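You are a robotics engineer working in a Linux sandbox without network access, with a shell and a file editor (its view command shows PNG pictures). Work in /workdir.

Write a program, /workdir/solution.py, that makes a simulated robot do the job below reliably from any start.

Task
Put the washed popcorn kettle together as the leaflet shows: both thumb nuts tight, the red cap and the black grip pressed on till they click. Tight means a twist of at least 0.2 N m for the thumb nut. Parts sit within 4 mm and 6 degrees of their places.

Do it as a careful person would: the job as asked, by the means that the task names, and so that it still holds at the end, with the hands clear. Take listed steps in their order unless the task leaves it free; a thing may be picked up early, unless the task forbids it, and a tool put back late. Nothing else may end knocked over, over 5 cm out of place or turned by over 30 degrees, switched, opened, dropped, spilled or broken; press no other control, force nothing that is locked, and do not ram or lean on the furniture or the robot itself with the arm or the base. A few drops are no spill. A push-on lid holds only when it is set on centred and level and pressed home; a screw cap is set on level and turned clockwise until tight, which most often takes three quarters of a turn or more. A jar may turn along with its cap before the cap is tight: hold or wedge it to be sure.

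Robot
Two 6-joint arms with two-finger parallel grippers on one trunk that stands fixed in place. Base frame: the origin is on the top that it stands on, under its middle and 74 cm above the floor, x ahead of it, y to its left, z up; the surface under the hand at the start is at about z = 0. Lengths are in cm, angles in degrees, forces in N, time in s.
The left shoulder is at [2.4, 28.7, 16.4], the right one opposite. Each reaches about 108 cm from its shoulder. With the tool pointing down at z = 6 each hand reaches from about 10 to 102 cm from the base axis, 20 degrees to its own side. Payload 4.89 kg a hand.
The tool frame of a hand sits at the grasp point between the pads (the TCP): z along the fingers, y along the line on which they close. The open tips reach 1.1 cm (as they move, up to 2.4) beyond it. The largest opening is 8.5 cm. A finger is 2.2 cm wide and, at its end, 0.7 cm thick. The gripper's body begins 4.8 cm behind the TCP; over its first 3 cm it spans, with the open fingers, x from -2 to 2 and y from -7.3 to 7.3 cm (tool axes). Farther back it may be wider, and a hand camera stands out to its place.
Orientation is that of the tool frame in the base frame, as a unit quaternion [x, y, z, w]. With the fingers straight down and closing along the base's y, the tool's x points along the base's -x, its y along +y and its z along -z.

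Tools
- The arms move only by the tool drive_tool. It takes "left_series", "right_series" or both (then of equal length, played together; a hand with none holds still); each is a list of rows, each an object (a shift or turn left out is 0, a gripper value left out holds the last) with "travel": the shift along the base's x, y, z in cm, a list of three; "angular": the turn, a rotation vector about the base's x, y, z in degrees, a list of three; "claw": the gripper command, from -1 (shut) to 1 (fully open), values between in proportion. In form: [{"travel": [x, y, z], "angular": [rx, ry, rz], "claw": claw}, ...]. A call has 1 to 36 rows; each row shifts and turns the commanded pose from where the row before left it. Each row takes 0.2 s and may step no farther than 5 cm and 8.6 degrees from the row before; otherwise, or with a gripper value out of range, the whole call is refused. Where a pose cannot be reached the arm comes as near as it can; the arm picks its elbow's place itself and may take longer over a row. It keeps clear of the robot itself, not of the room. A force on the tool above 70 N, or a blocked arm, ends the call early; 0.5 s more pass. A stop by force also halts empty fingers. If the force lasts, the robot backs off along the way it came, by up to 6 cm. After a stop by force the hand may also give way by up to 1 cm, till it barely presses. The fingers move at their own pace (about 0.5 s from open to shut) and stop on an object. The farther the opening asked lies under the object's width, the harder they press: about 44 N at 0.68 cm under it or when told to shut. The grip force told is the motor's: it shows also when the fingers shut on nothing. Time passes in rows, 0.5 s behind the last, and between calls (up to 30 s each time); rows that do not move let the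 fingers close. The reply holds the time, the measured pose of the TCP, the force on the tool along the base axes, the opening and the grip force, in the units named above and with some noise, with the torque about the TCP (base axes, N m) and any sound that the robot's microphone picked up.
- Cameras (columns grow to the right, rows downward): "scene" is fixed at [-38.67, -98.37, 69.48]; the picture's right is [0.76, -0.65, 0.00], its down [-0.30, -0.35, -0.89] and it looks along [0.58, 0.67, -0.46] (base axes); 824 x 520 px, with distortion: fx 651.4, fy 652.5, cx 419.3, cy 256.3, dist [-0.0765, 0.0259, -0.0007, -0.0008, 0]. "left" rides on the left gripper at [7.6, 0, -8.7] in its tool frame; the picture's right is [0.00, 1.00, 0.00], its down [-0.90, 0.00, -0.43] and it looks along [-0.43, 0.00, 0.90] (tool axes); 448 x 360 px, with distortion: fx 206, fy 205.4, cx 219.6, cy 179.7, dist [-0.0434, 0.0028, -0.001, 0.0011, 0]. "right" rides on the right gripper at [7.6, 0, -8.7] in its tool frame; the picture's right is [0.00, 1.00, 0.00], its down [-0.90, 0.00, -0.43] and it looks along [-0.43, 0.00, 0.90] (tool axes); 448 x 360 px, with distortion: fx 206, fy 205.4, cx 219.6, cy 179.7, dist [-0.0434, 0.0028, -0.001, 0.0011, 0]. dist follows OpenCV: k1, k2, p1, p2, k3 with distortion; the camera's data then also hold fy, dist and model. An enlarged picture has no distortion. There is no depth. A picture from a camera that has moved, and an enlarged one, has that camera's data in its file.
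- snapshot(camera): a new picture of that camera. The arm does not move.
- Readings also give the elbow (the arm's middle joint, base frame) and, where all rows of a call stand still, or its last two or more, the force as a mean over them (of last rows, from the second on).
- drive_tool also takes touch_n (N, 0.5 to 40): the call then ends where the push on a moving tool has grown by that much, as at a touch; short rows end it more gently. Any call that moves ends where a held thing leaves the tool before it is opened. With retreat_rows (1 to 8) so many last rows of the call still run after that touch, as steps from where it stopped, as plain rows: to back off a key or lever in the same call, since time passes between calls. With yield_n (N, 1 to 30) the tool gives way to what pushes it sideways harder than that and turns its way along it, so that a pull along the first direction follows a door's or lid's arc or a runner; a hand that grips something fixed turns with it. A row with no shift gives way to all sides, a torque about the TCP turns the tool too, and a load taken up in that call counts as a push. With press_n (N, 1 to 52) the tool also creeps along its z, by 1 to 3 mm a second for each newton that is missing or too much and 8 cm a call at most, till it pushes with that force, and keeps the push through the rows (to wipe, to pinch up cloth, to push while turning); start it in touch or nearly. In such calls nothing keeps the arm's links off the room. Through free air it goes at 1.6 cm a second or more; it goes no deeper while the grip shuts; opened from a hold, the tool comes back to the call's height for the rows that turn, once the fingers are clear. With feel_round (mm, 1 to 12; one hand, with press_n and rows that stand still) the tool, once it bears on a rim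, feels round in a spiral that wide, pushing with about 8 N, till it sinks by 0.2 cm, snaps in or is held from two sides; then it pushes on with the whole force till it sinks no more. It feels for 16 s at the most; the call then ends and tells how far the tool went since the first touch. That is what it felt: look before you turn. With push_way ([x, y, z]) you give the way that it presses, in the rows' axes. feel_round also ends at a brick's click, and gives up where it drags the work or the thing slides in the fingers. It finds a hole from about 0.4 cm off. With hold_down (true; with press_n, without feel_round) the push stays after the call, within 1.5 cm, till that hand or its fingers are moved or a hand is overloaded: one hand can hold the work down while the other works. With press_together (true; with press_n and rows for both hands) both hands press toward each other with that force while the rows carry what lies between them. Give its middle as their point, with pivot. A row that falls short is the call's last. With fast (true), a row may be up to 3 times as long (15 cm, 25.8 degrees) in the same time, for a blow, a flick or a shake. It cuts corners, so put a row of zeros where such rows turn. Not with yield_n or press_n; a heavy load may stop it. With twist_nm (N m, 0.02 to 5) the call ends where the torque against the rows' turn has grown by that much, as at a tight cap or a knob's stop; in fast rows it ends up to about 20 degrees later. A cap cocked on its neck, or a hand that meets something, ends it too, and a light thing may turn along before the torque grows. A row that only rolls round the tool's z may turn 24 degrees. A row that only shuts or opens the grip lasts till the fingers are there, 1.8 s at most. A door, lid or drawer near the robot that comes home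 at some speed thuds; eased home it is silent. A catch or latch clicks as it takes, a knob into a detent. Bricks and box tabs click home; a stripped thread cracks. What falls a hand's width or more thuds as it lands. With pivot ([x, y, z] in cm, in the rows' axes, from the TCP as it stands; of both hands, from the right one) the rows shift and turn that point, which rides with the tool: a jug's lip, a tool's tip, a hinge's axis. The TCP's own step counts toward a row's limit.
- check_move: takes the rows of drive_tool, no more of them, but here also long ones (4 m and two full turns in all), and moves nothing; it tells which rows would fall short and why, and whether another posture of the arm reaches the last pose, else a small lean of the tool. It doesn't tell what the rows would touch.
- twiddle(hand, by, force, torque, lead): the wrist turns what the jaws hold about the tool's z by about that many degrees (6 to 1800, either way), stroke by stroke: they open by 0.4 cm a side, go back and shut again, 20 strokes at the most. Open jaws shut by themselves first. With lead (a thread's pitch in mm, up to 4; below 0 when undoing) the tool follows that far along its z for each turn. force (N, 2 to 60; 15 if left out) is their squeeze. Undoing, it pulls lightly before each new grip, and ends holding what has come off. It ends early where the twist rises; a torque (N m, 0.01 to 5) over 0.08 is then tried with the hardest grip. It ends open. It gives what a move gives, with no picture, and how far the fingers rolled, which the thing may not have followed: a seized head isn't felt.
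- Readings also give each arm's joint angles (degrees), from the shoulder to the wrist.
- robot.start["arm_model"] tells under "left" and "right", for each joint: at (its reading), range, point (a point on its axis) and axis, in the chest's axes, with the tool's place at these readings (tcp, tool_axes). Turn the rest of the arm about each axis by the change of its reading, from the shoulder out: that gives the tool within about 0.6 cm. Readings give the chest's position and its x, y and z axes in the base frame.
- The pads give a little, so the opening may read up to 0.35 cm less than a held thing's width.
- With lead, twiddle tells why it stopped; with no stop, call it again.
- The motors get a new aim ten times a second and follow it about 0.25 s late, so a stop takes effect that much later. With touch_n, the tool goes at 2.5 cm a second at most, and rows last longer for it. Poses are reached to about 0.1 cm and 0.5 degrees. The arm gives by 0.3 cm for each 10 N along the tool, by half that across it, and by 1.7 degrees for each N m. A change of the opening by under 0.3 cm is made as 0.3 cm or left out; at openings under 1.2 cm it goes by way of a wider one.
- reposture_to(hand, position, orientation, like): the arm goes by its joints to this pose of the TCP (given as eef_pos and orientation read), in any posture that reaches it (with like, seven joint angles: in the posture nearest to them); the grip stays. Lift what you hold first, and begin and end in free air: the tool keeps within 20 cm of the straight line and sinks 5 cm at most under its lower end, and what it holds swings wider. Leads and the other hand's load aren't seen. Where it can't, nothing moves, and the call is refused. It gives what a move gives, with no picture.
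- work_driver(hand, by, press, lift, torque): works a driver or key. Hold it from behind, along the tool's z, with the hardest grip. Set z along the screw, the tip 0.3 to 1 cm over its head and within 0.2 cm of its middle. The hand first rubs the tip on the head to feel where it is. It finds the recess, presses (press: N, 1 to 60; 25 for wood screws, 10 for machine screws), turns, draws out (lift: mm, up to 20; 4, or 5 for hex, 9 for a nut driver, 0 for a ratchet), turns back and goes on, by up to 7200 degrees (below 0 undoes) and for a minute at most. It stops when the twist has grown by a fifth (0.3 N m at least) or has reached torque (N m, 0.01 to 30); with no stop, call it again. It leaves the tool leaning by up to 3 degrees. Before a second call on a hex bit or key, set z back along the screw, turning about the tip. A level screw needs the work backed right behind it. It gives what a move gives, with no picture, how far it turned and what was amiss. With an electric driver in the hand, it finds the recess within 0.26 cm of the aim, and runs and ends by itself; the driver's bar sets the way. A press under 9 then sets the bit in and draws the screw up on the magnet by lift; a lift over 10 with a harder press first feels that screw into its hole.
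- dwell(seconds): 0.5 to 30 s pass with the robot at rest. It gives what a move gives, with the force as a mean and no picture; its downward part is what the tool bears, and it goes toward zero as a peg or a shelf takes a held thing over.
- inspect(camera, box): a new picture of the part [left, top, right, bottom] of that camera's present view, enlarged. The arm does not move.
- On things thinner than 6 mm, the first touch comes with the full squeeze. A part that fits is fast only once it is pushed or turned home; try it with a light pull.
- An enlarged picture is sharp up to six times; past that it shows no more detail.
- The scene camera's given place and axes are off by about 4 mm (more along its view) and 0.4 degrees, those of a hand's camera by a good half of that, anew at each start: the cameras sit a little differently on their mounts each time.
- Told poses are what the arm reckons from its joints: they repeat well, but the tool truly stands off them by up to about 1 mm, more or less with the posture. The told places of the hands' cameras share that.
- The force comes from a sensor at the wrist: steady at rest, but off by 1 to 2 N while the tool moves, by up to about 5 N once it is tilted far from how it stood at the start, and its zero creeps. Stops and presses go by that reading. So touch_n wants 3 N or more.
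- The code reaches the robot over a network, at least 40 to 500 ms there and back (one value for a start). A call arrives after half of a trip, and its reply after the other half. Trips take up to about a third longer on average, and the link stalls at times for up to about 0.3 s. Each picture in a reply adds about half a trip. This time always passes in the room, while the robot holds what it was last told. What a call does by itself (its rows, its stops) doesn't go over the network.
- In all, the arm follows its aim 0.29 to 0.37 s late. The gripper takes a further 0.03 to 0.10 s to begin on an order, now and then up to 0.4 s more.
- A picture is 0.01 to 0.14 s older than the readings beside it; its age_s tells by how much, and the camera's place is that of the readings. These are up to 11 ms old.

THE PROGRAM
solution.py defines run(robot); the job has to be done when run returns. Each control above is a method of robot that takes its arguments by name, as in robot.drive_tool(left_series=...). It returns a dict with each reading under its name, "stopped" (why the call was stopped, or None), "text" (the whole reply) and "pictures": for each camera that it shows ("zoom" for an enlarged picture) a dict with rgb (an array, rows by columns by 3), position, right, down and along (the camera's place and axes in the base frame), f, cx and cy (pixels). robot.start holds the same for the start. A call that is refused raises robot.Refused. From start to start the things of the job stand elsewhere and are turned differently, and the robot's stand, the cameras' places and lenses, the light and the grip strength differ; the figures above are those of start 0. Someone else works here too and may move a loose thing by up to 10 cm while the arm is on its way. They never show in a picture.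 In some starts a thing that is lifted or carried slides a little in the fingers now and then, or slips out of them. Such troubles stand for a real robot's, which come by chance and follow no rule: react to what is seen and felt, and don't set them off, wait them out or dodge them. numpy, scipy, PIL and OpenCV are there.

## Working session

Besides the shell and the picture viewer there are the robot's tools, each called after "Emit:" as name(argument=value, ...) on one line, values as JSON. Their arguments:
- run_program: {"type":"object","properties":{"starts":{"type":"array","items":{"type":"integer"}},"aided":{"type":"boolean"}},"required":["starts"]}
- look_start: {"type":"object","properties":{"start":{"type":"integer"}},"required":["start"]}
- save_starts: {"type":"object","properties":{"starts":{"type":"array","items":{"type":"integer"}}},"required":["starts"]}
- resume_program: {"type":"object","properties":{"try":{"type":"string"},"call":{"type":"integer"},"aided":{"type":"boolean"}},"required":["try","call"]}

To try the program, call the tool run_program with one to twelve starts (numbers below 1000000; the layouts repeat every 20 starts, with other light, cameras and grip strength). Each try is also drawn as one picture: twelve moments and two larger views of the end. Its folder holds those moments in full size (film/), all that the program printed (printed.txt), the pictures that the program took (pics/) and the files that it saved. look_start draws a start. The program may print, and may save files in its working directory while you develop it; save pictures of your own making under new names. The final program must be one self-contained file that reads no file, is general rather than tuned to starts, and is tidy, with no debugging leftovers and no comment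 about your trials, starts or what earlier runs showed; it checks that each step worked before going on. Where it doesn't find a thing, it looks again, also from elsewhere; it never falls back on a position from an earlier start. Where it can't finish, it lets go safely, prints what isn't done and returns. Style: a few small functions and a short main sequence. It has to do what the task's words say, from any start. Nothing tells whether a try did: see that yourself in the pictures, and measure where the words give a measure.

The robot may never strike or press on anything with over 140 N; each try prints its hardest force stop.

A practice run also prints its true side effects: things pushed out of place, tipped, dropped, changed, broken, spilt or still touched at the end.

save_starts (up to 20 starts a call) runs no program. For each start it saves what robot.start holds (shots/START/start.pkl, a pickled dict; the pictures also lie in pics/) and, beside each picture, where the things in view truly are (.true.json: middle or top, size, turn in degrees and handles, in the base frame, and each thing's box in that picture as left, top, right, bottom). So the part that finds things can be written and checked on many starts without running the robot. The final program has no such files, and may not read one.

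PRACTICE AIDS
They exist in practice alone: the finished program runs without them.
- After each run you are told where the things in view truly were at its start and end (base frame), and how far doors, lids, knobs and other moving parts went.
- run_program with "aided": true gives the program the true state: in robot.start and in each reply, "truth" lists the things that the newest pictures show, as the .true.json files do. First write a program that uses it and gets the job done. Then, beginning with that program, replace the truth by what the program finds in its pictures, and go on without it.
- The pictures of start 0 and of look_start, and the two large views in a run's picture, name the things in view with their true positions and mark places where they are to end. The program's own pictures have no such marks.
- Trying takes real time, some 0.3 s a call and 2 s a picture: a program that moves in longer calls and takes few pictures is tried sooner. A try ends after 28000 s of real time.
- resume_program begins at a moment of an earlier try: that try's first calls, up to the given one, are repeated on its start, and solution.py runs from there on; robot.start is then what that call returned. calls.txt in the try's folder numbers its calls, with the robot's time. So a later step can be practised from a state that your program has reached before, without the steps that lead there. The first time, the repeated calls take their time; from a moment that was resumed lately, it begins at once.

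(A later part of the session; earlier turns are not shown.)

```bash
cd /workdir && cat src/i_steps.py
```

```text
# ---------------------------------------------------------------- the steps

def mark_on(room, thing, kind=None, at=(0, 0)):
    """The pose on the table's level of a thing, or of a feature of it, from a close look."""
    mark = Thing(kind or thing.kind, thing.pose @ flat(*at))
    if not sight(room, mark):
        if on_table(mark):
            thing.pose = None
        raise Trouble(f"the {mark.kind.name} is not to be seen")
    return flat(*mark.pose[:2, 3], 0, yaw_of(mark.pose))


def between(left, right):
    """The level pose midway between two marks, with its y toward the first."""
    across = left[:2, 3] - right[:2, 3]
    return flat(*(left + right)[:2, 3] / 2, 0, np.degrees(np.arctan2(-across[0], across[1])))


def confirm(room, thing):
    """See that a thing sits where it was set."""
    place = thing.pose
    if not sight(room, thing):
        thing.pose = None
        raise Trouble("it is not on its seat")
    if apart(thing.pose, place) > 0.35 or (thing.kind.period > 90 and abs(yaw_of(inv(place) @ thing.pose)) > 4):
        raise Trouble("it sits askew")


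def recover(room):
    """Empty the hands, and find again what is lost, looking first where it was last."""
    for arm in room.arms:
        if arm.part:
            put_back(arm)
    for thing in room.things:
        if thing.pose is None:
            find(room, [thing], sorted(OVERVIEWS[:6], key=lambda view: apart(view[1], thing.home)) + OVERVIEWS[6:])


def fit_on(room, thing, find_seat):
    """Bring a thing to its seat; try again after a trouble, and in another way after two."""
    room.heard, troubles = "", 0
    for _ in range(14):
        try:
            seat = find_seat() if on_table(thing) else Seat(thing.home)
            set_down(*take(thing, passing_over(moves(room, thing, seat), troubles // 2)))
            if not on_table(thing):
                return confirm(room, thing)
            troubles = 0
        except Trouble as trouble:
            print(f"{thing.kind.name}: {trouble}")
            troubles += 1
            recover(room)
    raise Trouble(f"the {thing.kind.name} could not be fitted")


def screw_down(room, nut):
    """Turn a nut that sits on its stud's thread till the twist has risen; tells whether it is down and tight."""
    tools = nut.pose @ grasps(NUT.width, 0.4, tilts=(0,))
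    arm, tool = approach(choices(room, tools, open_for(NUT), [nut]), open_for(NUT))
    stop = ""
    if arm.move(tool, touch_n=8):
        arm.settle(tool)
        for _ in range(5):
            reply = room.robot.twiddle(hand=arm.side, by=1800, force=15, torque=0.3, lead=10 * PITCH)
            nut.pose = raised(nut.pose, max(-PITCH * reply["fingers rolled"] / 360, NUT_HOME - nut.pose[2, 3]))
            stop = arm.read(reply) or ""
            if stop:
                break
    arm.jaws(open_for(NUT))
    arm.back_off()
    return "torque asked for" in stop and nut.pose[2, 3] < NUT_HOME + 0.25


def press_home(room, thing):
    """Press on a thing's top with shut fingertips, harder and harder; tells whether it has clicked."""
    top = apply(thing.pose, thing.kind.cloud)[:, 2].max() + fingertip(0)
    tools = np.array([pointing((*thing.pose[:2, 3], top), yaw) for yaw in range(0, 360, 30)])
    arm, tool = approach(choices(room, tools, 0, [thing]), 0)
    arm.settle(raised(tool, 1.5))
    if sink(arm, top - 1) > 0.2:
        for force in range(16, 53, 4):
            if "snap" not in room.heard:
                arm.drive([STILL] * 8, press_n=force)
    arm.back_off(pace=0.7)
    return "snap" in room.heard


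def fasten(room, thing, action):
    if not any(action(room, thing) for _ in range(3)):
        raise Trouble(f"the {thing.kind.name} could not be fastened")


def steps_for(room):
    """The things that the survey must know, and the leaflet's steps: each a part, how to find its seat, and how to fasten it."""
    shell, leaflet, pot, bar, *lids, stirrer, grip, gear = room.expect(SHELL, LEAFLET, POT, BAR, LID, LID, STIRRER, GRIP, GEAR)
    nuts, (cap, bush), spacers = room.expect(NUT, NUT), room.expect(CAP, BUSH), room.expect(SPACER, SPACER)

    def stud(at):
        return mark_on(room, shell, STUD, at)

    def shaft():
        return mark_on(room, stirrer, SHAFT)

    def lid_seat(yaw):
        return Seat(between(*[mark_on(room, nut) for nut in nuts]) @ flat(z=9.7, yaw=yaw), (0.9,))

    return (shell, leaflet, bar), [
        (pot, lambda: Seat(raised(mark_on(room, shell), 2.2), (6.8, 4.8)), None),
        (stirrer, lambda: Seat(raised(mark_on(room, pot), 2.5), (7.9, 2.3)), None),
        *[(spacer, lambda at=at: Seat(raised(stud(at), 9.0), (3.3,)), None) for spacer, at in zip(spacers, STUDS)],
        (bar, lambda: Seat(raised(between(*map(stud, STUDS)), 10.6), (4.5, 1.72), guide=shaft()), None),
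        *[(nut, lambda at=at: Seat(raised(stud(at), NUT_HOME + 0.58), (0.64,)), screw_down) for nut, at in zip(nuts, STUDS)],
        *[(lid, lambda yaw=yaw: lid_seat(yaw), None) for lid, yaw in zip(lids, (0, 180))],
        (bush, lambda: Seat(raised(shaft(), 11.1), (4.0,)), None),
        (gear, lambda: Seat(raised(shaft(), 12.5), (2.6,)), None),
        (grip, lambda: Seat(raised(mark_on(room, shell, HANDLE_PEG, PEG), 6.9), (2.13,)), press_home),
        (cap, lambda: Seat(raised(shaft(), 14.25), (0.85,)), press_home)]


def stand_clear(room):
    """Set down what is still held, and take both hands away."""
    for arm in sorted(room.arms, key=lambda arm: arm.parked):
        with suppress(Trouble, room.robot.Refused):
            if arm.part:
                put_back(arm)
            arm.travel(arm.park)


def run(robot):
    room = Room(robot)
    landmarks, steps = steps_for(room)
    try:
        survey(room, *landmarks)
        while steps:
            thing, find_seat, action = steps[0]
            fit_on(room, thing, find_seat)
            if action:
                fasten(room, thing, action)
            steps.pop(0)
        print("The kettle is put together.")
    except (Trouble, robot.Refused) as trouble:
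        print(f"Stopped: {trouble}. Not done: {', '.join(step[0].kind.name for step in steps)}.")
    stand_clear(room)
```

```bash
cd /workdir && cat src/a_base.py src/b_body.py src/f_arm.py
```

```text
from contextlib import suppress
from dataclasses import dataclass
from itertools import chain, islice, product, tee

import cv2
import numpy as np
from numpy.linalg import inv, norm
from scipy.sparse.csgraph import dijkstra
from scipy.spatial import cKDTree
from scipy.spatial.transform import Rotation

UP = np.array([0.0, 0.0, 1.0])
SIX_WAYS = np.vstack([np.eye(3), -np.eye(3)])
STILL = (np.zeros(3), np.zeros(3))


class Trouble(Exception):
    """A step did not work out."""


class NoWay(Trouble):
    """An arm can't get somewhere; it has not moved."""


# ---------------------------------------------------------------- poses (4 x 4, cm and degrees)

def pose(place=(0, 0, 0), turn=(0, 0, 0)):
    result = np.eye(4)
    result[:3, :3] = Rotation.from_rotvec(turn, degrees=True).as_matrix()
    result[:3, 3] = place
    return result


def flat(x=0.0, y=0.0, z=0.0, yaw=0.0):
    return pose((x, y, z), (0, 0, yaw))


def pointing(place, yaw=0.0, tilt=0.0):
    """A tool pose with the fingers down; a positive tilt raises the camera's side of the hand."""
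    return flat(*place, yaw) @ pose(turn=(0, 180 + tilt, 0))


def shifted(frame, shift):
    return pose(shift) @ frame


def raised(frame, height):
    return flat(z=height) @ frame


def backed(tool, distance):
    return tool @ flat(z=-distance)


def apply(frame, points):
    return np.asarray(points, float) @ frame[:3, :3].T + frame[:3, 3]


def yaw_of(frame):
    return np.degrees(np.arctan2(frame[1, 0], frame[0, 0]))


def tilt_of(frame):
    return np.degrees(np.arccos(np.clip(frame[2, 2], -1, 1)))


def wrap(angle, period=360):
    return (angle + period / 2) % period - period / 2


def step_between(a, b):
    """The shift and the turn, along the base's axes, that take pose a to pose b."""
    return b[:3, 3] - a[:3, 3], Rotation.from_matrix(b[:3, :3] @ a[:3, :3].T).as_rotvec(degrees=True)


def stepped(frame, shift, turn):
    """The pose after a shift and a turn about its own origin, both along the base's axes."""
    return pose(frame[:3, 3] + shift, turn) @ pose(-frame[:3, 3]) @ frame


def apart(a, b):
    return norm(a[:2, 3] - b[:2, 3])


# ---------------------------------------------------------------- the right arm's build (the left is its mirror image)

SHOULDER = np.array([6.0, -42.0, 16.4])
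UPPER_ARM, FOREARM, OFFSET, WRIST, HAND = 42.5, 39.25, 13.4, 10.0, 24.2
JOINT_RANGE = np.array([[-170, -95, 3, -66, 7, -175], [170, 112, 165, 273, 170, 175]])
JOINT_STEP = np.array([1.5, 1.5, 2, 3, 3, 4])       # turns that move the hand by about equal amounts
FULL_OPENING = 8.52


def dot(a, b):
    return (a * b).sum(-1, keepdims=True)


def joints_for(tools):
    """The joint angles for each tool pose; NaN where the arm is too short."""
    x, z, wrist = tools[:, :3, 0], tools[:, :3, 2], tools[:, :3, 3] - HAND * tools[:, :3, 2] - SHOULDER
    with np.errstate(invalid="ignore"):
        pan = np.arctan2(wrist[:, 1:2], wrist[:, :1]) - np.arcsin(OFFSET / norm(wrist[:, :2], axis=1, keepdims=True))
        ahead = np.hstack([np.cos(pan), np.sin(pan), 0 * pan])
        dip = np.arctan2(-dot(z, ahead), -z[:, 2:])
        link = np.cos(dip) * ahead - np.sin(dip) * UP
        out, high = dot(wrist - WRIST * link, ahead), (wrist - WRIST * link)[:, 2:]
        elbow = np.arccos((out ** 2 + high ** 2 - UPPER_ARM ** 2 - FOREARM ** 2) / (2 * UPPER_ARM * FOREARM))
        lift = np.arctan2(out, high) - np.arctan2(FOREARM * np.sin(elbow), UPPER_ARM + FOREARM * np.cos(elbow))
        swing, roll = np.arccos(dot(z, np.cross(UP, ahead))), np.arctan2(-dot(x, np.cross(z, link)), -dot(x, link))
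    middle = JOINT_RANGE.mean(0)
    return wrap(np.degrees(np.hstack([pan, lift, elbow, lift + elbow - dip, swing, roll])) - middle) + middle


def in_range(joints, margin):
    return ((joints > JOINT_RANGE[0] + margin) & (joints < JOINT_RANGE[1] - margin)).all(-1)


def linkage(joints):
    """For each posture: the tool's pose, and the arm as balls (x, y, z, radius): upper arm, forearm and wrist."""
    pan, lift, elbow, bend, swing, roll = np.radians(joints).T[..., None]
    ahead = np.hstack([np.cos(pan), np.sin(pan), 0 * pan])
    side, dip = np.cross(UP, ahead), lift + elbow - bend
    a = SHOULDER + 0 * ahead
    b = a + UPPER_ARM * (np.sin(lift) * ahead + np.cos(lift) * UP)
    c = b + FOREARM * (np.sin(lift + elbow) * ahead + np.cos(lift + elbow) * UP)
    link = np.cos(dip) * ahead - np.sin(dip) * UP
    d = c + OFFSET * side + WRIST * link
    z = np.cos(swing) * side - np.sin(swing) * (np.sin(dip) * ahead + np.cos(dip) * UP)
    x = -np.cos(roll) * link - np.sin(roll) * np.cross(z, link)
    tools = np.tile(np.eye(4), (len(joints), 1, 1))
    tools[:, :3] = np.stack([x, np.cross(z, x), z, d + HAND * z], -1)
    links = [[(a - 16 * UP, a - 14 * UP, 7.5, 2), (a - 10 * UP, a + 2 * UP, 6, 4), (a + 8 * side, a + 15.8 * side, 6, 3),
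              (a + 13.8 * side, b + 13.8 * side, 5, 10)],
             [(b + 2.7 * side, b + 14.7 * side, 5.5, 3), (b + 0.7 * side, c + 0.7 * side, 4, 9)],
             [(c - 2 * side, c + 12.7 * side, 4.2, 5), (d - 12 * link, d + link, 4.2, 4), (d - 2 * z, d + 7 * z, 4.2, 3)]]
    balls = [np.concatenate([np.insert(np.linspace(p, q, n, axis=1), 3, radius, axis=2) for p, q, radius, n in group], 1)
             for group in links]
    return tools, balls


def fingertip(opening):
    """How far the fingertips reach beyond the tool point."""
    return np.sqrt(5.75 ** 2 - (opening / 2 - 0.56) ** 2) - 3.3


def hand_balls(opening):
    """The hand as balls in the tool's frame, each with the free space that it should keep."""
    half, tip = opening / 2, fingertip(opening)
    finger = [(x, half + out, tip - back, radius, 0.3) for x in (-0.6, 0.6)
              for out, back, radius in ((0.4, 0.45, 0.5), (0.45, 1.4, 0.55), (0.6, 2.4, 0.7))]
    finger += [(0, half + 1.0, tip - 3.7, 1.4, 0.5), (0, half + 1.9, tip - 5.2, 1.5, 0.8), (0, half / 2 + 3.6, -7.5, 1.8, 1)]
    body = [(0, 0, -9, 4, 1.5), (0, 0, -13, 4, 1.5), (8.3, 0, -9.9, 2, 1.5), (5.5, 0, -11.5, 1.8, 1.5), (-4.1, 0, -10.2, 2.6, 1.5)]
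    return np.vstack([finger, np.multiply(finger, (1, -1, 1, 1, 1)), body])


def gap_between(balls, others):
    """For each ball of each posture: the distance to the nearest of the other balls."""
    return (norm(balls[:, :, None, :3] - others[:, None, :, :3], axis=-1) - others[:, None, :, 3]).min(2) - balls[..., 3]


def finger_blocks(opening):
    """The corners of the blocks that the fingers fill, in the tool's frame."""
    half, tip = opening / 2, fingertip(opening)
    spans = [((-1.2, 1.2), (half - 0.08, half + 0.95), (tip - 4, tip - 0.15)),
             ((-1.45, 1.45), (half + 0.5, half + 1.7), (tip - 6, tip - 2.2)),
             ((-2.05, 2.05), (half + 0.1, half + 3.3), (-7.5, tip - 4.2)), ((-2.1, 2.1), (0, 4), (-7.5, -4.7))]
    return [np.array([(x, side * y, z) for x in xs for y in ys for z in zs]) for xs, ys, zs in spans for side in (1, -1)]




# ---------------------------------------------------------------- free space

class Space:
    """The free space of an arm at some opening, with a load (points in the tool's frame) and its partner at some pose."""

    def __init__(self, arm, opening, partner_tool, ignore=(), load=()):
        self.arm, room, partner = arm, arm.room, arm.partner
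        things = [thing for thing in room.things if thing.pose is not None and thing is not arm.part and thing not in ignore]
        self.obstacles = cKDTree(np.vstack([STAND] + [apply(thing.pose, thing.kind.cloud) for thing in things]))
        self.partner = np.concatenate(partner.balls(partner.joints([partner_tool]), hand_balls(FULL_OPENING)), 1)
        self.hand = np.vstack([hand_balls(opening), *[(*point, 0.1, 3.5) for point in load]])

    def gaps(self, joints):
        """For each posture the free space round each ball of the arm, and how much of it each ball should have."""
        upper, fore, wrist, hand = self.arm.balls(joints, self.hand)
        balls = np.concatenate([upper[:, 6:], fore, wrist, hand], 1)
        x, y, z, radius = balls.transpose(2, 0, 1)
        nearest = self.obstacles.query(balls[..., :3], distance_upper_bound=10)[0]
        free = np.min([nearest, z + 0.4, self.arm.room.wall - y, np.maximum(TABLE[1][0] - x, z - 25)], 0) - radius
        outer, own = wrist.shape[1] + len(self.hand), len(self.hand)
        need = np.concatenate([np.full(free.shape[1] - own, 2.5), self.hand[:, 4]])
        upper[:, :2, 3] -= 1.5      # the robot keeps its distance from itself, but less from an arm's own foot
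        inner = gap_between(balls, self.partner)
        inner[:, -outer:] = np.minimum(inner[:, -outer:], gap_between(balls[:, -outer:], upper))
        inner[:, -own:] = np.minimum(inner[:, -own:], gap_between(hand, fore) + 1.5)
        return np.minimum(free, need + (inner - 5.2) * np.where(inner > 5.2, 1, need / 4)), need


def strain(arm, stages, opening, ignore=()):
    """For each of a set of tool poses, given at several stages: a cost of crowding and awkwardness; inf if it won't do."""
    joints = np.array([arm.joints(tools) for tools in stages])
    space, cost = Space(arm, opening, arm.partner.park, ignore), np.full(joints.shape[1], np.inf)
    fine = in_range(joints, 5).all(0)
    crowding = np.max([1 - np.divide(*space.gaps(stage[fine])).min(1) for stage in joints], 0).clip(0)
    off_middle = np.abs(joints[0, fine] - JOINT_RANGE.mean(0)) / np.ptp(JOINT_RANGE, axis=0) * 2
    cost[fine] = np.where(crowding < 0.85, crowding, np.inf) + 0.1 * (off_middle ** 4).sum(1) + 0.004 * np.abs(joints[0, fine, 0])
    return cost + lean(stages[0])


def lean(tools):
    return 0.4 * np.arccos(np.clip(-tools[:, 2, 2], -1, 1)) ** 2


def leg(a, b):
    """Postures on the straight line from a to b, close enough together to be checked."""
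    return np.linspace(a, b, int(np.abs((b - a) / JOINT_STEP).max()) + 2)


def ways(arm, goal, caution):
    """Ways to the goal as lists of tool poses, shortest first; only near their ends may they be as tight as those are."""
    cloud = arm.part.kind.cloud if arm.part else ()
    space = Space(arm, arm.opening, arm.partner.tool, load=apply(arm.hold, cloud[::len(cloud) // 50 + 1]) if arm.part else ())
    ends = np.array([arm.aim, goal])
    beside = [shifted(end, apply(flat(yaw=yaw), (by, 0, by))) for end in ends for yaw in range(0, 360, 60) for by in (5, 12)]
    stops = arm.joints([*ends, arm.park, *[lift(end, by) for end in ends for lift in (raised, backed) for by in (4, 8, 14, 22)], *beside])
    if np.isnan(stops[0]).any() or not in_range(stops[1], 1):
        return
    at_ends, need = space.gaps(stops[:2])

    def is_free(joints):
        tools = arm.tools(joints)
        away = norm(tools[:, None, :3, 3] - ends[:, :3, 3], axis=2, keepdims=True)
        allowed = np.minimum((at_ends - 0.2 + 0.1 * caution * away).min(1), caution * np.maximum(need, 2))
        return (space.gaps(joints)[0] >= allowed).all(1) & (tools[:, 2, 3] > ends[:, 2, 3].min() - 4)

    stops, random = np.vstack([stops[:2], stops[2:][in_range(stops[2:], 4)]]), np.random.default_rng()
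    mixes = np.einsum("ijk,ijl->ik", random.choice(stops, (400, 2)), random.dirichlet((0.5, 0.5), 400)[..., None])
    stops = np.vstack([stops, np.clip(mixes + random.normal(0, 9 * JOINT_STEP, (400, 6)), *(JOINT_RANGE + [[10], [-10]]))])
    stops = np.vstack([stops[:2], stops[2:][is_free(stops[2:])]])
    lengths, checked = norm((stops[:, None] - stops) / JOINT_STEP, axis=2) + 5, set()
    while len(checked) < 500:
        total, before = dijkstra(lengths, indices=1, return_predecessors=True)
        if np.isinf(total[0]):
            return
        legs = [(0, before[0])]
        while legs[-1][1] != 1:
            legs.append((legs[-1][1], before[legs[-1][1]]))
        for i, j in sorted(set(legs) - checked):
            checked.add((i, j))
            if not is_free(leg(stops[i], stops[j])).all():
                lengths[i, j] = lengths[j, i] = np.inf
                break
        else:
            yield [*arm.tools(np.vstack([leg(stops[i], stops[j])[::-2][::-1] for i, j in legs])[:-1]), goal]
            lengths[tuple(np.transpose(legs)[::-1])] += 100


# ---------------------------------------------------------------- an arm

HOVER = 7.0                         # how far a hand stays back to look before it goes in
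PARKS = {"right": pointing((38, -62, 46)), "left": pointing((42, 36, 46), -20)}


class Arm:
    """One arm with its readings, its load and its camera."""

    def __init__(self, room, side):
        self.room, self.side, self.park = room, side, PARKS[side]
        self.mirror = np.diag([1, -1 if side == "left" else 1, 1, 1])
        self.bias = np.eye(4)       # correction of the arm's told poses
        self.mount = np.eye(4)      # correction of its camera's place in the hand
        self.wood = np.zeros(2)     # the table's chroma in its last wide picture
        self.part = None            # the thing in the hand
        self.hold = None            # its pose in the tool's frame
        self.seen = None            # the same, as the camera alone would have it
        self.read(room.robot.start)
        self.aim, self.lens = self.tool, room.robot.start["pictures"][side]
        self.lens_mount = inv(self.tool) @ told_pose(self.lens)

    @property
    def partner(self):
        return next(arm for arm in self.room.arms if arm is not self)

    @property
    def parked(self):
        return norm(step_between(self.tool, self.park)[0]) < 2

    def joints(self, tools):
        return joints_for(self.mirror @ np.array(tools) @ self.mirror)

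    def tools(self, joints):
        return self.mirror @ linkage(joints)[0] @ self.mirror

    def balls(self, joints, hand):
        """Upper arm, forearm, wrist and hand as balls in the base frame."""
        tools, links = linkage(joints)
        tools = self.mirror @ tools @ self.mirror
        places = hand[:, :3] @ tools[:, :3, :3].transpose(0, 2, 1) + tools[:, None, :3, 3]
        return [link @ self.mirror for link in links] + [np.insert(places, 3, hand[:, 3], axis=2)]

    def read(self, reply):
        place, turn = reply[f"{self.side}_eef_pos"], Rotation.from_quat(reply[f"{self.side}_orientation"])
        self.tool, self.opening = self.bias @ pose(place, turn.as_rotvec(degrees=True)), reply[f"{self.side}_width"]
        self.room.heard += reply.get("heard") or ""
        return reply["stopped"]

    def series(self, steps):
        return {f"{self.side}_series": [{"travel": list(map(float, shift)), "angular": list(map(float, turn))} for shift, turn in steps]}

    def drive(self, steps, **options):
        """Play rows, each a shift and a turn; tells why they were stopped, if they were."""
        return self.read(self.room.robot.drive_tool(**self.series(steps), **options))

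    def move(self, *stops, pace=4.5, **options):
        """Go in straight lines through these tool poses, at so many cm a row; tells whether it got there."""
        steps = []
        for a, b in zip((self.aim,) + stops, stops):
            shift, turn = step_between(a, b)
            count = int(np.ceil(max(norm(shift) / pace, norm(turn) / 8.4, 0.01)))
            steps += [(shift / count, turn / count)] * count
        stopped = any(self.drive(steps[first:first + 36], **options) for first in range(0, len(steps), 36))
        arrived = not stopped and norm(step_between(self.tool, stops[-1])[0]) < 1.5
        self.aim = stops[-1] if arrived else self.tool
        return arrived

    def settle(self, goal):
        """Go to a near pose and take out what the arm is still off by."""
        self.move(goal, goal, pace=1.5)
        for _ in range(3):
            shift, turn = step_between(self.tool, goal)
            if norm(shift) > 1 or (norm(shift) < 0.05 and norm(turn) < 0.6):
                break
            self.drive([(shift, turn * (0.6 < norm(turn) < 5)), STILL])

    def back_off(self, pace=1.5):
        """Draw back along the fingers; in free air the measured pose is the aimed one again."""
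        self.aim = self.tool
        self.move(backed(self.aim, HOVER), backed(self.aim, HOVER), pace=pace)
        self.aim = self.tool

    def can_reach(self, *stops):
        rows = self.series(map(step_between, (self.aim,) + stops, stops))
        return "every row is in reach" in self.room.robot.check_move(**rows)["text"]

    def travel(self, goal, *then):
        """Go to the goal clear of everything, and only if the arm could go on from there through the further poses."""
        if goal is not self.park and not self.partner.parked:
            self.partner.travel(self.partner.park)
        for way in chain(islice(ways(self, goal, 1), 3), islice(ways(self, goal, 0.5), 1)):
            if self.can_reach(*way[:-1:len(way) // 28 + 1], goal, *then):
                if not self.move(*way):
                    raise Trouble(f"the {self.side} arm was stopped on its way")
                return
        raise NoWay(f"the {self.side} arm has no free way")

    def jaws(self, opening):
        claw = float(np.clip(2 * opening / FULL_OPENING - 1, -1, 1))
        self.read(self.room.robot.drive_tool(**{f"{self.side}_series": [{"claw": claw}]}))

    def in_view(self, points):
        """Where the camera has these points (pixels, without distortion) and how far off."""
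        seen = apply(inv(self.tool @ self.lens_mount @ self.mount), points)
        return self.lens["f"] * seen[:, :2] / np.maximum(seen[:, 2:], 1) + (self.lens["cx"], self.lens["cy"]), seen[:, 2]

    def picture(self, around=None):
        """A picture from the hand's camera: the whole view, or enlarged round these points."""
        if around is None:
            data = self.room.robot.snapshot(camera=self.side)["pictures"][self.side]
            self.wood = wood_in(data["rgb"])
        else:
            uv, size = self.in_view(around)[0], np.array(self.lens["rgb"].shape[1::-1])
            half = size / 2 * np.clip(1.1 * (np.ptp(uv, axis=0) / size).max(), 1 / 6, 1)
            middle = np.clip((uv.min(0) + uv.max(0)) / 2, half, size - half)
            box = [int(round(edge)) for edge in (*(middle - half), *(middle + half))]
            data = self.room.robot.inspect(camera=self.side, box=box)["pictures"]["zoom"]
        picture = Picture(data, self.bias @ told_pose(data) @ self.mount, self.wood)
        for corners in finger_blocks(self.opening):
            picture.hide(apply(self.tool, corners))
        return picture


class Room:
    """The robot and what it knows of its table."""

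    def __init__(self, robot):
        self.robot, self.things, self.heard = robot, [], ""
        self.wall = 57.0            # as near as it can be to the left arm, till it is seen
        self.arms = [Arm(self, side) for side in ("right", "left")]

    def expect(self, *kinds):
        self.things += [Thing(kind) for kind in kinds]
        return self.things[-len(kinds):]
```

```bash
cd /workdir && cat src/d_parts.py src/g_looking.py
```

```text
# ---------------------------------------------------------------- the parts (frames: on the axis, at the foot, z up)

def drum(radius, low, high, at=(0, 0)):
    """Points on an upright cylinder's wall."""
    return np.vstack([ring(radius, z, at)[::1 if radius > 3 else 3, 0] for z in np.linspace(low, high, int(high - low) + 2)])


def block(low, high, step=0.8):
    return np.stack(np.meshgrid(*[np.linspace(a, b, int((b - a) / step) + 2) for a, b in zip(low, high)]), -1).reshape(-1, 3)


def oblong(x, y, z):
    return [(x, y, z), (x, -y, z), (-x, -y, z), (-x, y, z)]


def post(eye, radius, top, length, at=(0, 0)):
    return np.vstack([ring(radius - 0.11, top, at), turned(eye, [(radius, top - length), (radius, top - 0.15)], at)])


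def sight_radius(strokes, eye, height):
    """How far from the axis the line of sight to each stroke passes this height."""
    points = strokes[:, 0]
    return norm((points + (eye - points) * ((height - points[:, 2:]) / (eye[2] - points[:, 2:])))[:, :2], axis=1)


def within_wall(strokes, eye, radius, rim):
    return strokes[sight_radius(strokes, eye, rim) < radius]


def shell_marks(eye):
    """The rings on the shell's floor and its three posts."""
    floor = np.vstack([ring(radius + side, 2.21) for radius in (2.35, 4.35, 6.35) for side in (-0.125, 0.125)])
    return [within_wall(floor, eye, 8.1, 7), post(eye, 0.4, PEG_TOP, 1.8, PEG), *[post(eye, 0.3, STUD_TOP, 2.5, at) for at in STUDS]]


def shell_outline(eye):
    ears = [line((x, 8.5 * side, 9), (x, 11.4 * side, 9), 0.07) for x in (-1.2, 1.2) for side in (1, -1)]
    return [*shell_marks(eye), *ears, *[line((-8.8, y, 6.5), (-14, y, 6.5), 0.07) for y in (-1.1, 1.1)]]


def leaflet_outline(eye):
    return [apply(BOARD, strokes) for strokes in (line((0, -21, 0), (0, 21, 0)), *[line((0, y, 0), (0, y, 18)) for y in (-21, 21)])]


def pot_outline(eye):
    return [ring(8.0, 8.2), ring(7.7, 8.2), within_wall(post(eye, 0.4, 2.6, 1.8), eye, 7.6, 8.2)]


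def stirrer_outline(eye):
    frames = [pose((0, 0, 0.33), (0, 0, yaw)) @ pose(turn=(0, 90, 0)) for yaw in (0, 90, 180, 270)]
    end = line((0, -0.12, 6.86), (0, 0.12, 6.86), 0.015)
    rods = np.vstack([apply(frame, [*turned(apply(inv(frame), eye), [(0.17, 1.2), (0.17, 6.86)]), *end]) for frame in frames])
    sights = np.linspace(rods[:, 0], eye, 60)
    behind_shaft = ((norm(sights[..., :2], axis=2) < 0.5) & (sights[..., 2] < 12.5)).any(0)
    return [turned(eye, [(0.4, 3.6), (0.4, 9.7)]), turned(eye, [(0.9, 0.7), (0.9, 3.0), (0.4, 3.2)]), rods[~behind_shaft]]


def shaft_outline(eye):
    """The square top of the stirrer's shaft."""
    corners = np.array(oblong(0.28, 0.28, 12.45))
    seen = [corner for corner in corners if (corner[:2] * (eye - corner)[:2] > 0).any()]
    return [loop(corners, 0.04), loop(oblong(0.16, 0.16, 12.6), 0.04), *[line(corner, corner - 1.1 * UP) for corner in seen]]


def bar_outline(eye):
    return [loop(oblong(1.5, 11.8, 0.5)), ring(0.47, 0.5), *[ring(0.36, 0.5, at) for at in STUDS]]


def lid_outline(eye):
    return [ring(8.2, 0.85, span=(-77, 78)), *[line((x, -7.9, 1.45), (x, 7.9, 1.45)) for x in (1.62, 1.84)],
            turned(eye, [(1.0, 1.6), (1.08, 2.65), (0.8, 3), (0, 3)], KNOB)]


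def gear_outline(eye):
    face, mouth = (0.92, 1.6) if eye[2] > 0.46 else (0, 0)
    teeth = [apply(flat(yaw=15 * tooth + yaw), (radius, 0, face))
             for tooth in range(24) for radius, yaw in ((2.24, 0), (2.61, 3.5), (2.61, 11.5))]
    hub = [turned(eye, [(1.1, 0.92), (1.1, 1.6), (0, 1.6)])] if face else []
    return [loop(teeth, 1)[::2], *hub, loop(oblong(0.3, 0.3, mouth), 0.03)]


def nut_outline(eye):
    boss = turned(eye, [(0.35, 0), (0.68, 0), (0.68, 0.58)])
    shown = (eye[2] < 0.58) | (sight_radius(boss, eye, 0.58) > 1.4)
    return [turned(eye, [(0, 0.58), (1.275, 0.58), (1.275, 1.5), (0.35, 1.5)]), boss[shown]]


def lathed(*profile):
    return lambda eye: [turned(eye, profile)]


def grasps(width, low, tilts=range(-45, 46, 15), yaws=range(0, 360, 15), at=(0, 0), depth=0.0, reach=0.8):
    """Tool poses in a part's frame, with the pads on either side of an upright axis and down to the height low.

    With a depth the fingertips go that far past the axis; else a tilted pad's low corner is brought nearer to it by reach.
    """
    result = []
    for tilt in tilts:
        lean = np.sin(np.radians(tilt))
        aside = 0 if depth else reach * lean
        height = low + (depth * np.cos(np.radians(tilt)) if depth else (1.1 - abs(aside)) * abs(lean))
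        result += [pointing((*at, height), yaw, tilt) @ flat(aside, 0, depth - fingertip(width)) for yaw in yaws]
    return np.array(result)


def all_round(width, low, height, tilts=range(-45, 61, 15)):
    """Grasps of a small round part from above and from below, with those by which it can be laid on its side and stood up."""
    slanted = grasps(width, 0.12, [tilt for tilt in tilts if abs(tilt) == 45], reach=min(width - 1.8, 0.8))
    upper = np.vstack([grasps(width, low, tilts), slanted])
    return np.vstack([upper, lying(height, 180) @ upper, grasps(width, 1.25, (90, -90), depth=min(width / 2 - 0.3, 1.2))])


def lying(height, angle=90):
    return pose((0, 0, height), (0, -angle, 0))


@dataclass(eq=False)
class Kind:
    name: str
    outline: object                 # its strokes as seen from an eye, in its own frame
    pieces: list                    # points on its surface, for each convex piece of it
    level: float = 0.0              # the height at which its shape shows from above
    period: int = 0                 # it looks the same after this turn (0: it is round)
    width: float = 0.0              # between the pads
    grasps: np.ndarray = None
    tint: int = GREY
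    rests: tuple = (np.eye(4),)     # the ways in which it can lie on a level top, from the usual one to the worst
    sway: float = 180.0             # how far it may be turned from facing the robot
    sure: float = 0.5               # the share of its outline that a close look must find
    shown: float = 0.5              # the share of its outline that a look should have in view

    def __post_init__(self):
        self.cloud = np.vstack(self.pieces)
        self.size = np.ptp(self.cloud, axis=0).max()


@dataclass(eq=False)
class Thing:
    kind: Kind
    pose: np.ndarray = None         # None while it is not found
    home: np.ndarray = None         # where it last lay on the table


STUDS, STUD_TOP, PEG, PEG_TOP, KNOB = ((0, 10.4), (0, -10.4)), 12.32, (-13.0, 0), 9.03, (4.8, 0)
NUT_HOME, PITCH = 11.1, 0.1         # the height of the crossbar's top, and the studs' thread
STAND = np.vstack([drum(4.5, 0, 8), block((-12, -2.8, 8.5), (7, 2.8, 10.5)), apply(pose((0, 0, 10), (0, -13, 0)), drum(3.2, 0, 88)[::7])])
BOARD = pose((-9.65, 0, 0), (0, 25, 0))
SHELL = Kind("shell", shell_outline,
             [drum(8.8, 0, 7), block((-14.3, -1.2, 5.7), (-8.5, 1.2, 6.5)), drum(0.4, 6.5, PEG_TOP, PEG),
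              *[block((-1.2, y - 1.7, 6.5), (1.2, y + 1.7, 9)) for y in (-10, 10)], *[drum(0.3, 9, STUD_TOP, at) for at in STUDS]], 7, 360)
LEAFLET = Kind("leaflet", leaflet_outline, [apply(BOARD, block((0, -21, 0), (0, 21, 29.2), 1.2))], 0, 360, sway=30, shown=1)
REST = Kind("wooden rest", None, [block((-0.5, -7, 0), (0.5, 7, 1)), *[block((-3.5, y - 0.5, 0), (3.5, y + 0.5, 1.4)) for y in (-7, 7)]])
STUD = Kind("stud", lambda eye: [post(eye, 0.3, STUD_TOP, 1.1)], [drum(0.3, 11.2, STUD_TOP)], sure=0.7)
HANDLE_PEG = Kind("peg", lambda eye: [post(eye, 0.4, PEG_TOP, 1.8)], [drum(0.4, 7.2, PEG_TOP)], sure=0.7)
SHAFT = Kind("shaft", shaft_outline, [drum(0.4, 11.5, 12.6)], period=90, sure=0.7)
POT = Kind("inner pot", pot_outline, [drum(8, 0, 8.2)], 8.2, 0, 0.3,
           np.vstack([flat(yaw=yaw) @ grasps(0.3, 6, (0,), (90, -90), (7.85, 0), 1) for yaw in range(0, 360, 15)]))
STIRRER = Kind("stirrer", stirrer_outline,
               [drum(0.4, 0, 12.5)[::5], *[block((-x, -y, 0.3), (x, y, 0.3), 0.4) for x, y in ((6.8, 0), (0, 6.8))]],
               0.3, 90, 0.8, grasps(0.8, 7.6, depth=1.2))
SPACER = Kind("spacer", lathed((0.35, 0.04), (0.9, 0.04), (0.9, 1.55), (0.35, 1.55)), [drum(0.9, 0, 1.6)],
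              1, 0, 1.8, all_round(1.8, 0.25, 1.6), GREY, (np.eye(4), lying(0.9)))
BAR = Kind("crossbar", bar_outline, [block((-1.5, -11.8, 0), (1.5, 11.8, 0.5))], 0.5, 180, 3.0,
           np.vstack([grasps(3, -0.5, (-20, 0, 20), (90, -90), depth=0.75),
                      *[grasps(3, 0.1, (-20, 0, 20), (90, -90), (0, y)) for y in (0, 5, -5)]]),
           GREY, (flat(z=1.4), np.eye(4)))
NUT = Kind("thumb nut", nut_outline, [drum(0.68, 0, 0), drum(1.28, 0.58, 1.5)], 1, 0, 2.6, all_round(2.6, 0.4, 1.5),
           BRASS, (np.eye(4), lying(0.47, 43), lying(1.28), lying(1.5, 180)))
LID = Kind("half lid", lid_outline,
           [np.vstack([ring(8.2, 0.7, span=(-78, 80))[::2, 0], block((1.7, -7.9, 0.6), (1.7, 7.9, 1.4))]), drum(1.1, 1, 3, KNOB)],
           0.9, 360, 2.15, grasps(2.15, 1.5, at=KNOB))
BUSH = Kind("shaft bush", lathed((0.46, 0.04), (0.89, 0.04), (0.89, 1.36), (0.46, 1.36)), [drum(0.9, 0, 1.4)],
            0.7, 0, 1.8, all_round(1.8, 0.25, 1.4), BRASS, (np.eye(4), lying(0.9)))
GEAR = Kind("drive gear", gear_outline, [drum(2.6, 0, 0.9), drum(1.1, 1, 1.6)], 0.7, 90, 5.1,
            all_round(5.1, 0.1, 0.92, range(-15, 61, 15)), GREY, (np.eye(4), lying(2.6), lying(1.6, 180)))
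GRIP = Kind("black grip", lathed((0.45, 0), (1.06, 0), (1.09, 2.35), (1.38, 5), (1.28, 6.6), (0.78, 7), (0, 7)), [drum(1.3, 0, 7)],
            4, 0, 2.75, grasps(2.75, 4.7, (*range(-90, -15, 15), *range(90, 140, 15)), (-15, 0, 15, 165, 180, 195), depth=0.45),
            GREY, (lying(1.08, 86.4), flat(yaw=180) @ lying(1.08, 86.4)))
CAP = Kind("red cap", lathed((0.4, 0), (1, 0), (1, 1.51), (0.8, 1.7), (0, 1.7)), [drum(1, 0, 1.7)],
           0.9, 0, 2.0, all_round(2, 0.3, 1.7), RED, (np.eye(4), lying(1), lying(1.7, 180)))


# ---------------------------------------------------------------- going to things and looking at them

OVERVIEWS = [("right", pointing((56, -42, 40), 0, 25)), ("right", pointing((42, -16, 36), 0, 25)),
             ("left", pointing((56, 14, 36), 0, 25)), ("left", pointing((44, 36, 38), 0, 25)),
             ("left", pointing((38, 28, 24), 0, 50)), ("right", pointing((38, -28, 24), 0, 50)),
             ("left", pointing((42, 16, 36), 0, 25)), ("left", pointing((30, 0, 26), 0, 45)),
             ("right", pointing((36, -8, 26), 25, 50)), ("right", pointing((40, -48, 28), 0, 35)),
             ("right", pointing((30, -66, 28), -30, 50)), ("right", pointing((50, -20, 32), 90, 25))]


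def choices(room, tools, opening, ignore=(), extra=0, usable=lambda arm, tool: True):
    """Arms with one of these tool poses that they are free to go into and out of; best first, and no two alike."""
    stages = [tools, backed(tools, HOVER / 2), backed(tools, HOVER), raised(tools, 2)]
    costs = np.array([strain(arm, stages, opening, ignore) + extra + 0.1 * arm.parked for arm in room.arms])
    while np.isfinite(costs).any():
        side, index = np.unravel_index(costs.argmin(), costs.shape)
        costs[side, index] = np.inf
        if usable(room.arms[side], tools[index]):
            turns = Rotation.from_matrix(tools[:, :3, :3] @ tools[index, :3, :3].T).magnitude()
            costs[side] += np.where(turns > np.radians(28), 0.1, np.inf)
            yield room.arms[side], tools[index]


def visits(options, opening):
    """Go to hover before each of these options (an arm, a tool pose, ...) that there is a way to; first those with leeway."""
    for leeway, these in zip((0.7, 0), tee(islice(options, 12))):
        for option in these:
            arm, tool = option[:2]
            with suppress(NoWay):
                if abs(arm.opening - opening) > 0.3:
                    arm.jaws(opening)
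                arm.travel(backed(tool, HOVER), *[shifted(tool, leeway * way) for way in SIX_WAYS])
                yield option


def approach(options, opening):
    for visit in visits(options, opening):
        return visit
    raise Trouble("no hand gets to it")


def widened(frame, points, margin):
    return np.vstack([apply(frame, points) + margin * way for way in SIX_WAYS])


def on_table(thing):
    return lowest(thing.kind, thing.pose) < 1.8


def look_closely(arm, thing):
    """Correct a resting thing's pose from an enlarged picture; tells whether it was there."""
    kind, picture = thing.kind, arm.picture(widened(thing.pose, thing.kind.cloud, 1))
    if on_table(thing):
        frame, found = identify(kind, picture, flat(*middle_of(kind, thing.pose)[:2], 0, yaw_of(thing.pose)), 0.8, [thing.pose])
    else:
        frame, found = refine(kind, picture, thing.pose, 0.8, 45)
    if found > kind.sure:
        thing.pose = frame
    return found > kind.sure


def sight(room, thing):
    """Look closely at a thing: from where a hand is if that will do, else from further sides."""
    middle = middle_of(thing.kind, thing.pose)
    for arm in room.arms:
        (uv,), (depth,) = arm.in_view([middle])
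        if 8 < depth < 28 and (np.abs(uv - (220, 130)) < (150, 100)).all() and look_closely(arm, thing):
            return True
    top = apply(thing.pose, thing.kind.cloud)[:, 2].max()
    tools = np.array([pointing((*middle[:2], top + 4), yaw, 10) for yaw in range(0, 360, 30)])
    return any(look_closely(arm, thing) for arm, _ in islice(visits(choices(room, tools, 6), 6), 3))


def unclaimed(room, picture):
    """The picture without the robot's feet and the things that are known already."""
    for radius, at in ((4.5, (0, 0)), (7, SHOULDER[:2]), (7, SHOULDER[:2] * (1, -1))):
        picture.hide(drum(radius, 0, 12, at))
    for thing in room.things:
        for piece in thing.kind.pieces if thing.pose is not None and thing.kind.outline else ():
            picture.hide(widened(thing.pose, piece, 0.2))
    return picture


def spot(arm, picture, thing):
    """Seek a thing in a wide picture, and make sure of it and of how it lies in an enlarged one."""
    kind = thing.kind
    for guess in islice(guesses(kind, unclaimed(arm.room, picture)), 3):
        enlarged = unclaimed(arm.room, arm.picture(widened(guess @ centred(kind, kind.rests[0]), kind.cloud, 2)))
        frame, found = identify(kind, enlarged, guess, max(1.2, np.ptp(kind.cloud) / 6.5))
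        if found > 0.65:
            thing.pose = thing.home = frame
            return


def find(room, things, views=OVERVIEWS):
    """Look over the table from one view after another till all these things are found."""
    for side, tool in views:
        with suppress(NoWay):
            arm = next(arm for arm in room.arms if arm.side == side)
            arm.jaws(FULL_OPENING)
            arm.travel(tool)
            picture = arm.picture()
            for thing in things:
                if thing.pose is None:
                    spot(arm, picture, thing)
        if all(thing.pose is not None for thing in things):
            return
    raise Trouble("not found: " + ", ".join(thing.kind.name for thing in things if thing.pose is None))


def calibrate(arm, shell):
    """Correct a hand's camera from views all round the empty shell; gives the shell's pose as this arm has it."""
    spots = [drum(6.6, 2, 2)] + [block((-1.5,) * 3, (1.5,) * 3, 9) + at for at in ((*STUDS[0], 11.5), (*STUDS[1], 11.5), (*PEG, 8))]
    pictures = []
    for yaw in (0, 90, -90, 180):
        with suppress(NoWay):
            arm.travel(pointing((*shell.pose[:2, 3], 17), yaw))
            pictures += [arm.picture(apply(shell.pose, points)) for points in spots]
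    if len(pictures) < 3 * len(spots):
        raise Trouble(f"the {arm.side} arm can't go round the shell")
    before = pictures[0].pose
    frame, found = fit(shell_marks, pictures, shell.pose, (0.5, 0.5, 0.05, 0, 0, 1), (0.25, 0.12, 0.06, 0.03, 0.015),
                       camera_play=(0.3, 0.3, 0.3, 0.4, 0.4, 0.4, 0.5))
    if found < 0.83:
        raise Trouble("the shell is not where it was seen")
    arm.mount = arm.mount @ inv(before) @ pictures[0].pose
    return frame


def agree_on(room, shell):
    """Find the shell anew from straight above, and bring both hands' cameras to agree on it."""
    right, left = room.arms
    for yaw in (0, 60, -60):
        overhead, shell.pose = ("right", pointing((*shell.pose[:2, 3], 36), yaw, 25)), None
        find(room, [shell], [overhead, *OVERVIEWS])
        with suppress(Trouble):
            by_left = calibrate(left, shell)
            shell.pose = calibrate(right, shell)
            left.bias = shell.pose @ inv(by_left)
            left.tool, left.aim = left.bias @ left.tool, left.bias @ left.aim
            return
    raise Trouble("the hands' cameras do not agree on the shell")


def survey(room, shell, leaflet, bar):
    """Find the wall, the shell, and then all other things."""
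    for arm in room.arms:
        arm.move(raised(arm.aim, max(42 - arm.aim[2, 3], 0)))
    for arm in room.arms:
        arm.travel(arm.park)
    room.wall = table_edge(room.arms[1].picture()) + 3.5
    find(room, [shell, leaflet])
    agree_on(room, shell)
    find(room, room.things)
    room.things.append(Thing(REST, flat(*bar.pose[:2, 3], 0, yaw_of(bar.pose))))
```

```bash
cd /workdir && cat build.py exp/log.py mock2.py sumr.sh; ls runs | tail -15
```

```text
"""build.py [extra.py ...]: src/*.py (+ dev files) -> solution.py"""
import glob,sys
txt=''.join(open(f).read() for f in sorted(glob.glob('/workdir/src/*.py'))+sys.argv[1:])
open('/workdir/solution.py','w').write(txt); compile(txt,'solution.py','exec')
import pickle,time,traceback
np.set_printoptions(suppress=True,linewidth=200,precision=2)
def six(T): return np.concatenate([T[:3,3],Rotation.from_matrix(T[:3,:3]).as_rotvec(degrees=True)]).round(2)
TN={SHELL:'kettle shell',LEAFLET:'kettle leaflet',POT:'inner pot',STIRRER:'stirrer',SPACER:'spacer',BAR:'crossbar',NUT:'thumb nut',LID:'half lid',BUSH:'shaft bush',GEAR:'drive gear',GRIP:'handle grip',CAP:'shaft cap'}
class Spy:
    def __init__(s,robot): s.r=robot; s.start=robot.start; s.Refused=robot.Refused; s.n=0; s.t=0; s.truth=[]; s.last={}
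    def __getattr__(s,name):
        def call(**k):
            s.n+=1; r=getattr(s.r,name)(**k); s.t=r.get('t',s.t)
            if r.get('truth'): s.truth=r['truth']
            if name=='check_move':
                if 'every row' not in r['text']: say('  check_move:',r['text'][:200])
                return r
            if 'right_force' in r: s.last=r
            if r.get('heard'): say('  HEARD',r['heard'])
            if r['stopped'] and 'as much as was asked' not in r['stopped']: say('  STOPPED',name,r['stopped'][:220])
            if name=='twiddle': say('  twiddle',r.get('fingers rolled'),r.get('strokes'),r[k['hand']+'_eef_pos'],r[k['hand']+'_force'])
            if 'press_n' in k: a='left' if 'left_series' in k else 'right'; say('  press',k['press_n'],r[a+'_eef_pos'],r[a+'_force'],r[a+'_wrist_torque'])
            return r
        return call
SPY=None; RECS=[]; T0=time.time()
LOGF=open('log.txt','w',buffering=1); _print=print
def say(*a): _print('%3d %4.0f'%(SPY.n,SPY.t),*a,file=LOGF)
def print(*a): _print(*a); _print(*a,file=LOGF)
def true_of(kind,frame):
    c=middle_of(kind,frame); T=[u for u in SPY.truth if u['name']==TN.get(kind)]
    if not T: return ''
    u=min(T,key=lambda u:norm(u['centre']-c)); return 'true-c %s yaw %s tilt %s'%((u['centre']-c).round(1),u['yaw'],u['tilt'])
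def wrap_(name,after,before=None,cls=None):
    f=getattr(cls,name) if cls else globals()[name]
    def g(*a,**k):
        m=before(*a,**k) if before else None
        try: r=f(*a,**k)
        except Trouble as e: say('  !',name,type(e).__name__,e); raise
        if after: after(r,m,*a,**k)
        return r
    setattr(cls,name,g) if cls else globals().__setitem__(name,g)
def _pic(r,m,arm,around=None): r.n,r.tool,r.opening,r.wood,r.side=SPY.n,arm.tool,arm.opening,arm.wood,arm.side
wrap_('picture',_pic,cls=Arm)
def rec(tag,kind,p,frame,res,**k): RECS.append(dict(tag=tag,kind=kind.name,n=p.n,cam=p.pose,tool=p.tool,opening=p.opening,wood=p.wood,start=frame,frame=res[0],found=res[1],truth=SPY.truth,**k))
def _refine(r,m,kind,p,frame,reach,sway):
    rec('refine',kind,p,frame,r,reach=reach); d=step_between(frame,r[0])
    say('   see',p.side[0],kind.name,'%.2f'%r[1],'at',six(r[0])[:3],'yaw %.1f tilt %.0f n %d'%(yaw_of(r[0]),tilt_of(r[0]),len(Trace(p,kind.outline,r[0]).points)),'d',d[0][:2],'%.1f'%d[1][2],true_of(kind,r[0]) if r[1]>.5 else '')
wrap_('refine',_refine)
KIND={k.outline:k for k in list(TN)}
def _fit(r,m,outline,pics,frame,play,*a,**k):
    if 'camera_play' in k: say('  calib %.2f'%r[1],six(r[0]))
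    elif not a and outline in KIND:
        rec('free' if play is FREE else 'shut',KIND[outline],pics[0],frame,r); say('   free' if play is FREE else '   shut','%.2f'%r[1],'w',pics[0].opening,six(inv(frame)@r[0]))
wrap_('fit',_fit)
wrap_('calibrate',lambda r,m,arm,shell: say('  mount',arm.side,six(arm.mount),'%.4f'%np.linalg.det(arm.mount)))
wrap_('table_edge',lambda r,m,p: say('edge',r))
wrap_('travel',lambda r,m,arm,goal,*a: say('  travel',arm.side[0],goal[:3,3].round(),'lean %d'%(180-tilt_of(goal)),'%.0fs'%(SPY.t-m)) if SPY.t-m>9 else 0,lambda *a:SPY.t,cls=Arm)
wrap_('fit_on',None,lambda room,thing,f: say('=====',thing.kind.name,thing.pose[:2,3].round(1),'real %.0f'%(time.time()-T0)))
def _take(r,m,thing,o):
    r,goal=r; say('  took',r.side,'lean %d/%d'%(180-tilt_of(r.tool),180-tilt_of(inv(r.hold))),'hold',six(r.hold)[:3],'w',r.opening)
    if not goal.entries: say('  >> STAGING',goal.place[:2,3],'tilt %.0f -> %.0f'%(tilt_of(thing.pose),tilt_of(goal.place)))
wrap_('take',_take)
wrap_('has_slid',lambda r,m,arm: say('  SLID' if r else '  firm',six(inv(m)@arm.hold) if r else '','w',arm.opening),lambda arm:arm.hold)
wrap_('sink',lambda r,m,arm,h: say('    sink %.2f'%r,arm.tool[:3,3],'F',SPY.last[arm.side+'_force'],'calls',SPY.n-m),lambda *a:SPY.n)
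wrap_('thread',lambda r,m,arm,tool,e: say('  thread',e,'hop',r))
wrap_('lower',lambda r,m,arm,place,seat: say('  lower',r,'part-seat',(arm.tool@arm.hold-place)[:3,3]))
for n in ('screw_down','press_home','sight'): wrap_(n,lambda r,m,room,thing,n=n: say(' ',n,thing.kind.name,r) if n!='sight' or not r else 0)
for n in ('put_back','find'): wrap_(n,None,lambda *a,n=n: say('  >>',n))
_run=run
def run(robot):
    global SPY
    SPY=Spy(robot)
    try: _run(SPY)
    except Exception: traceback.print_exc()
    pickle.dump(RECS,open('recs.pkl','wb')); say('END real %.0f cpu %.0f'%(time.time()-T0,time.process_time()))
"dev: planning after random drops"
exec(open('/workdir/mock.py').read().split("if __name__")[0])
def sight(room,thing): return True
rng=np.random.default_rng(int(sys.argv[1]))
for n in map(int,sys.argv[2:]):
    LAYOUT=LAY[str(n%20)]; LOG=[]; room=Room(Mock()); marks,steps=steps_for(room)
    _f=find; find=lambda *a:None; Arm.travel=lambda s,g,*a:s.move(g); survey(room,*marks)
    room.things[-1].pose=flat(*marks[2].pose[:2,3],0,yaw_of(marks[2].pose))
    for a in room.arms: a.travel(a.park)
    for thing,find_seat,_ in steps:
        seat=find_seat(); k=thing.kind; start=thing.pose
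        if len(k.rests)>1:
          for rep in range(2):
            others=cKDTree(np.vstack([STAND]+[apply(o.pose,o.kind.cloud) for o in room.things if o is not thing]))
            while True:
                u=rng.uniform(0,1); xy=start[:2,3]*(1-u)+u*seat.place[:2,3]+rng.normal(0,7,2)
                rest=k.rests[rng.integers(1,len(k.rests))]
                if k is GEAR: rest=k.rests[2]
                thing.pose=flat(*xy,0,rng.uniform(0,360))@centred(k,rest)
                if others.query(apply(thing.pose,k.cloud))[0].min()>.3 and norm(xy-seat.place[:2,3])>9 and norm(xy-(6,-42))>10 and xy[1]>marks[0].pose[1,3]-62 and xy[0]<marks[1].pose[0,3]-11: break
            out='%d %-10s %s tilt %3.0f yaw %4.0f:'%(n,k.name,xy.round(),tilt_of(thing.pose),yaw_of(thing.pose@pose(turn=(0,-90,0))) if 30<tilt_of(thing.pose)<100 else 0); t0=time.time()
            for i in range(5):
                try: arm,tool,goal=next(moves(room,thing,seat)); opts=[0]
                except StopIteration as e: out+=' FAIL'; break
                hold=inv(tool)@thing.pose; place=placings(arm,thing,hold,goal)[0]
                out+=' %s%d/%d(%d)'%(arm.side[0],round(180-tilt_of(tool)),round(180-tilt_of(place@inv(hold))),len(opts))
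                if goal is seat: out+=' SEAT'; break
                out+='->%s t%d'%(place[:2,3].round(),round(tilt_of(place))); thing.pose=goal.place
            else: out+=' LOOP'
            print(out,'%.0fs'%(time.time()-t0),flush=True)
        thing.pose=seat.place
#!/bin/bash
# dev: short summary of a run's tries
for d in runs/$1_start*; do echo "== ${d#runs/}: $(grep -c 'hop \[' $d/log.txt) threads, $(grep -c SLID $d/log.txt) slid, $(tail -1 $d/log.txt)"; grep -E "^[a-zA-Z]|STOPPED|HEARD [^s]|check_move|STAGING|False|hop None" $d/log.txt | grep -v "torque asked for" | cut -c1-${2:-130} | uniq -f2 | head -${3:-14}; done
033_start140
033_start141
033_start142
034_start143
034_start144
034_start145
034_start146
034_start147
034_start148
034_start149
034_start150
034_start151
034_start152
034_start153
034_start154
```

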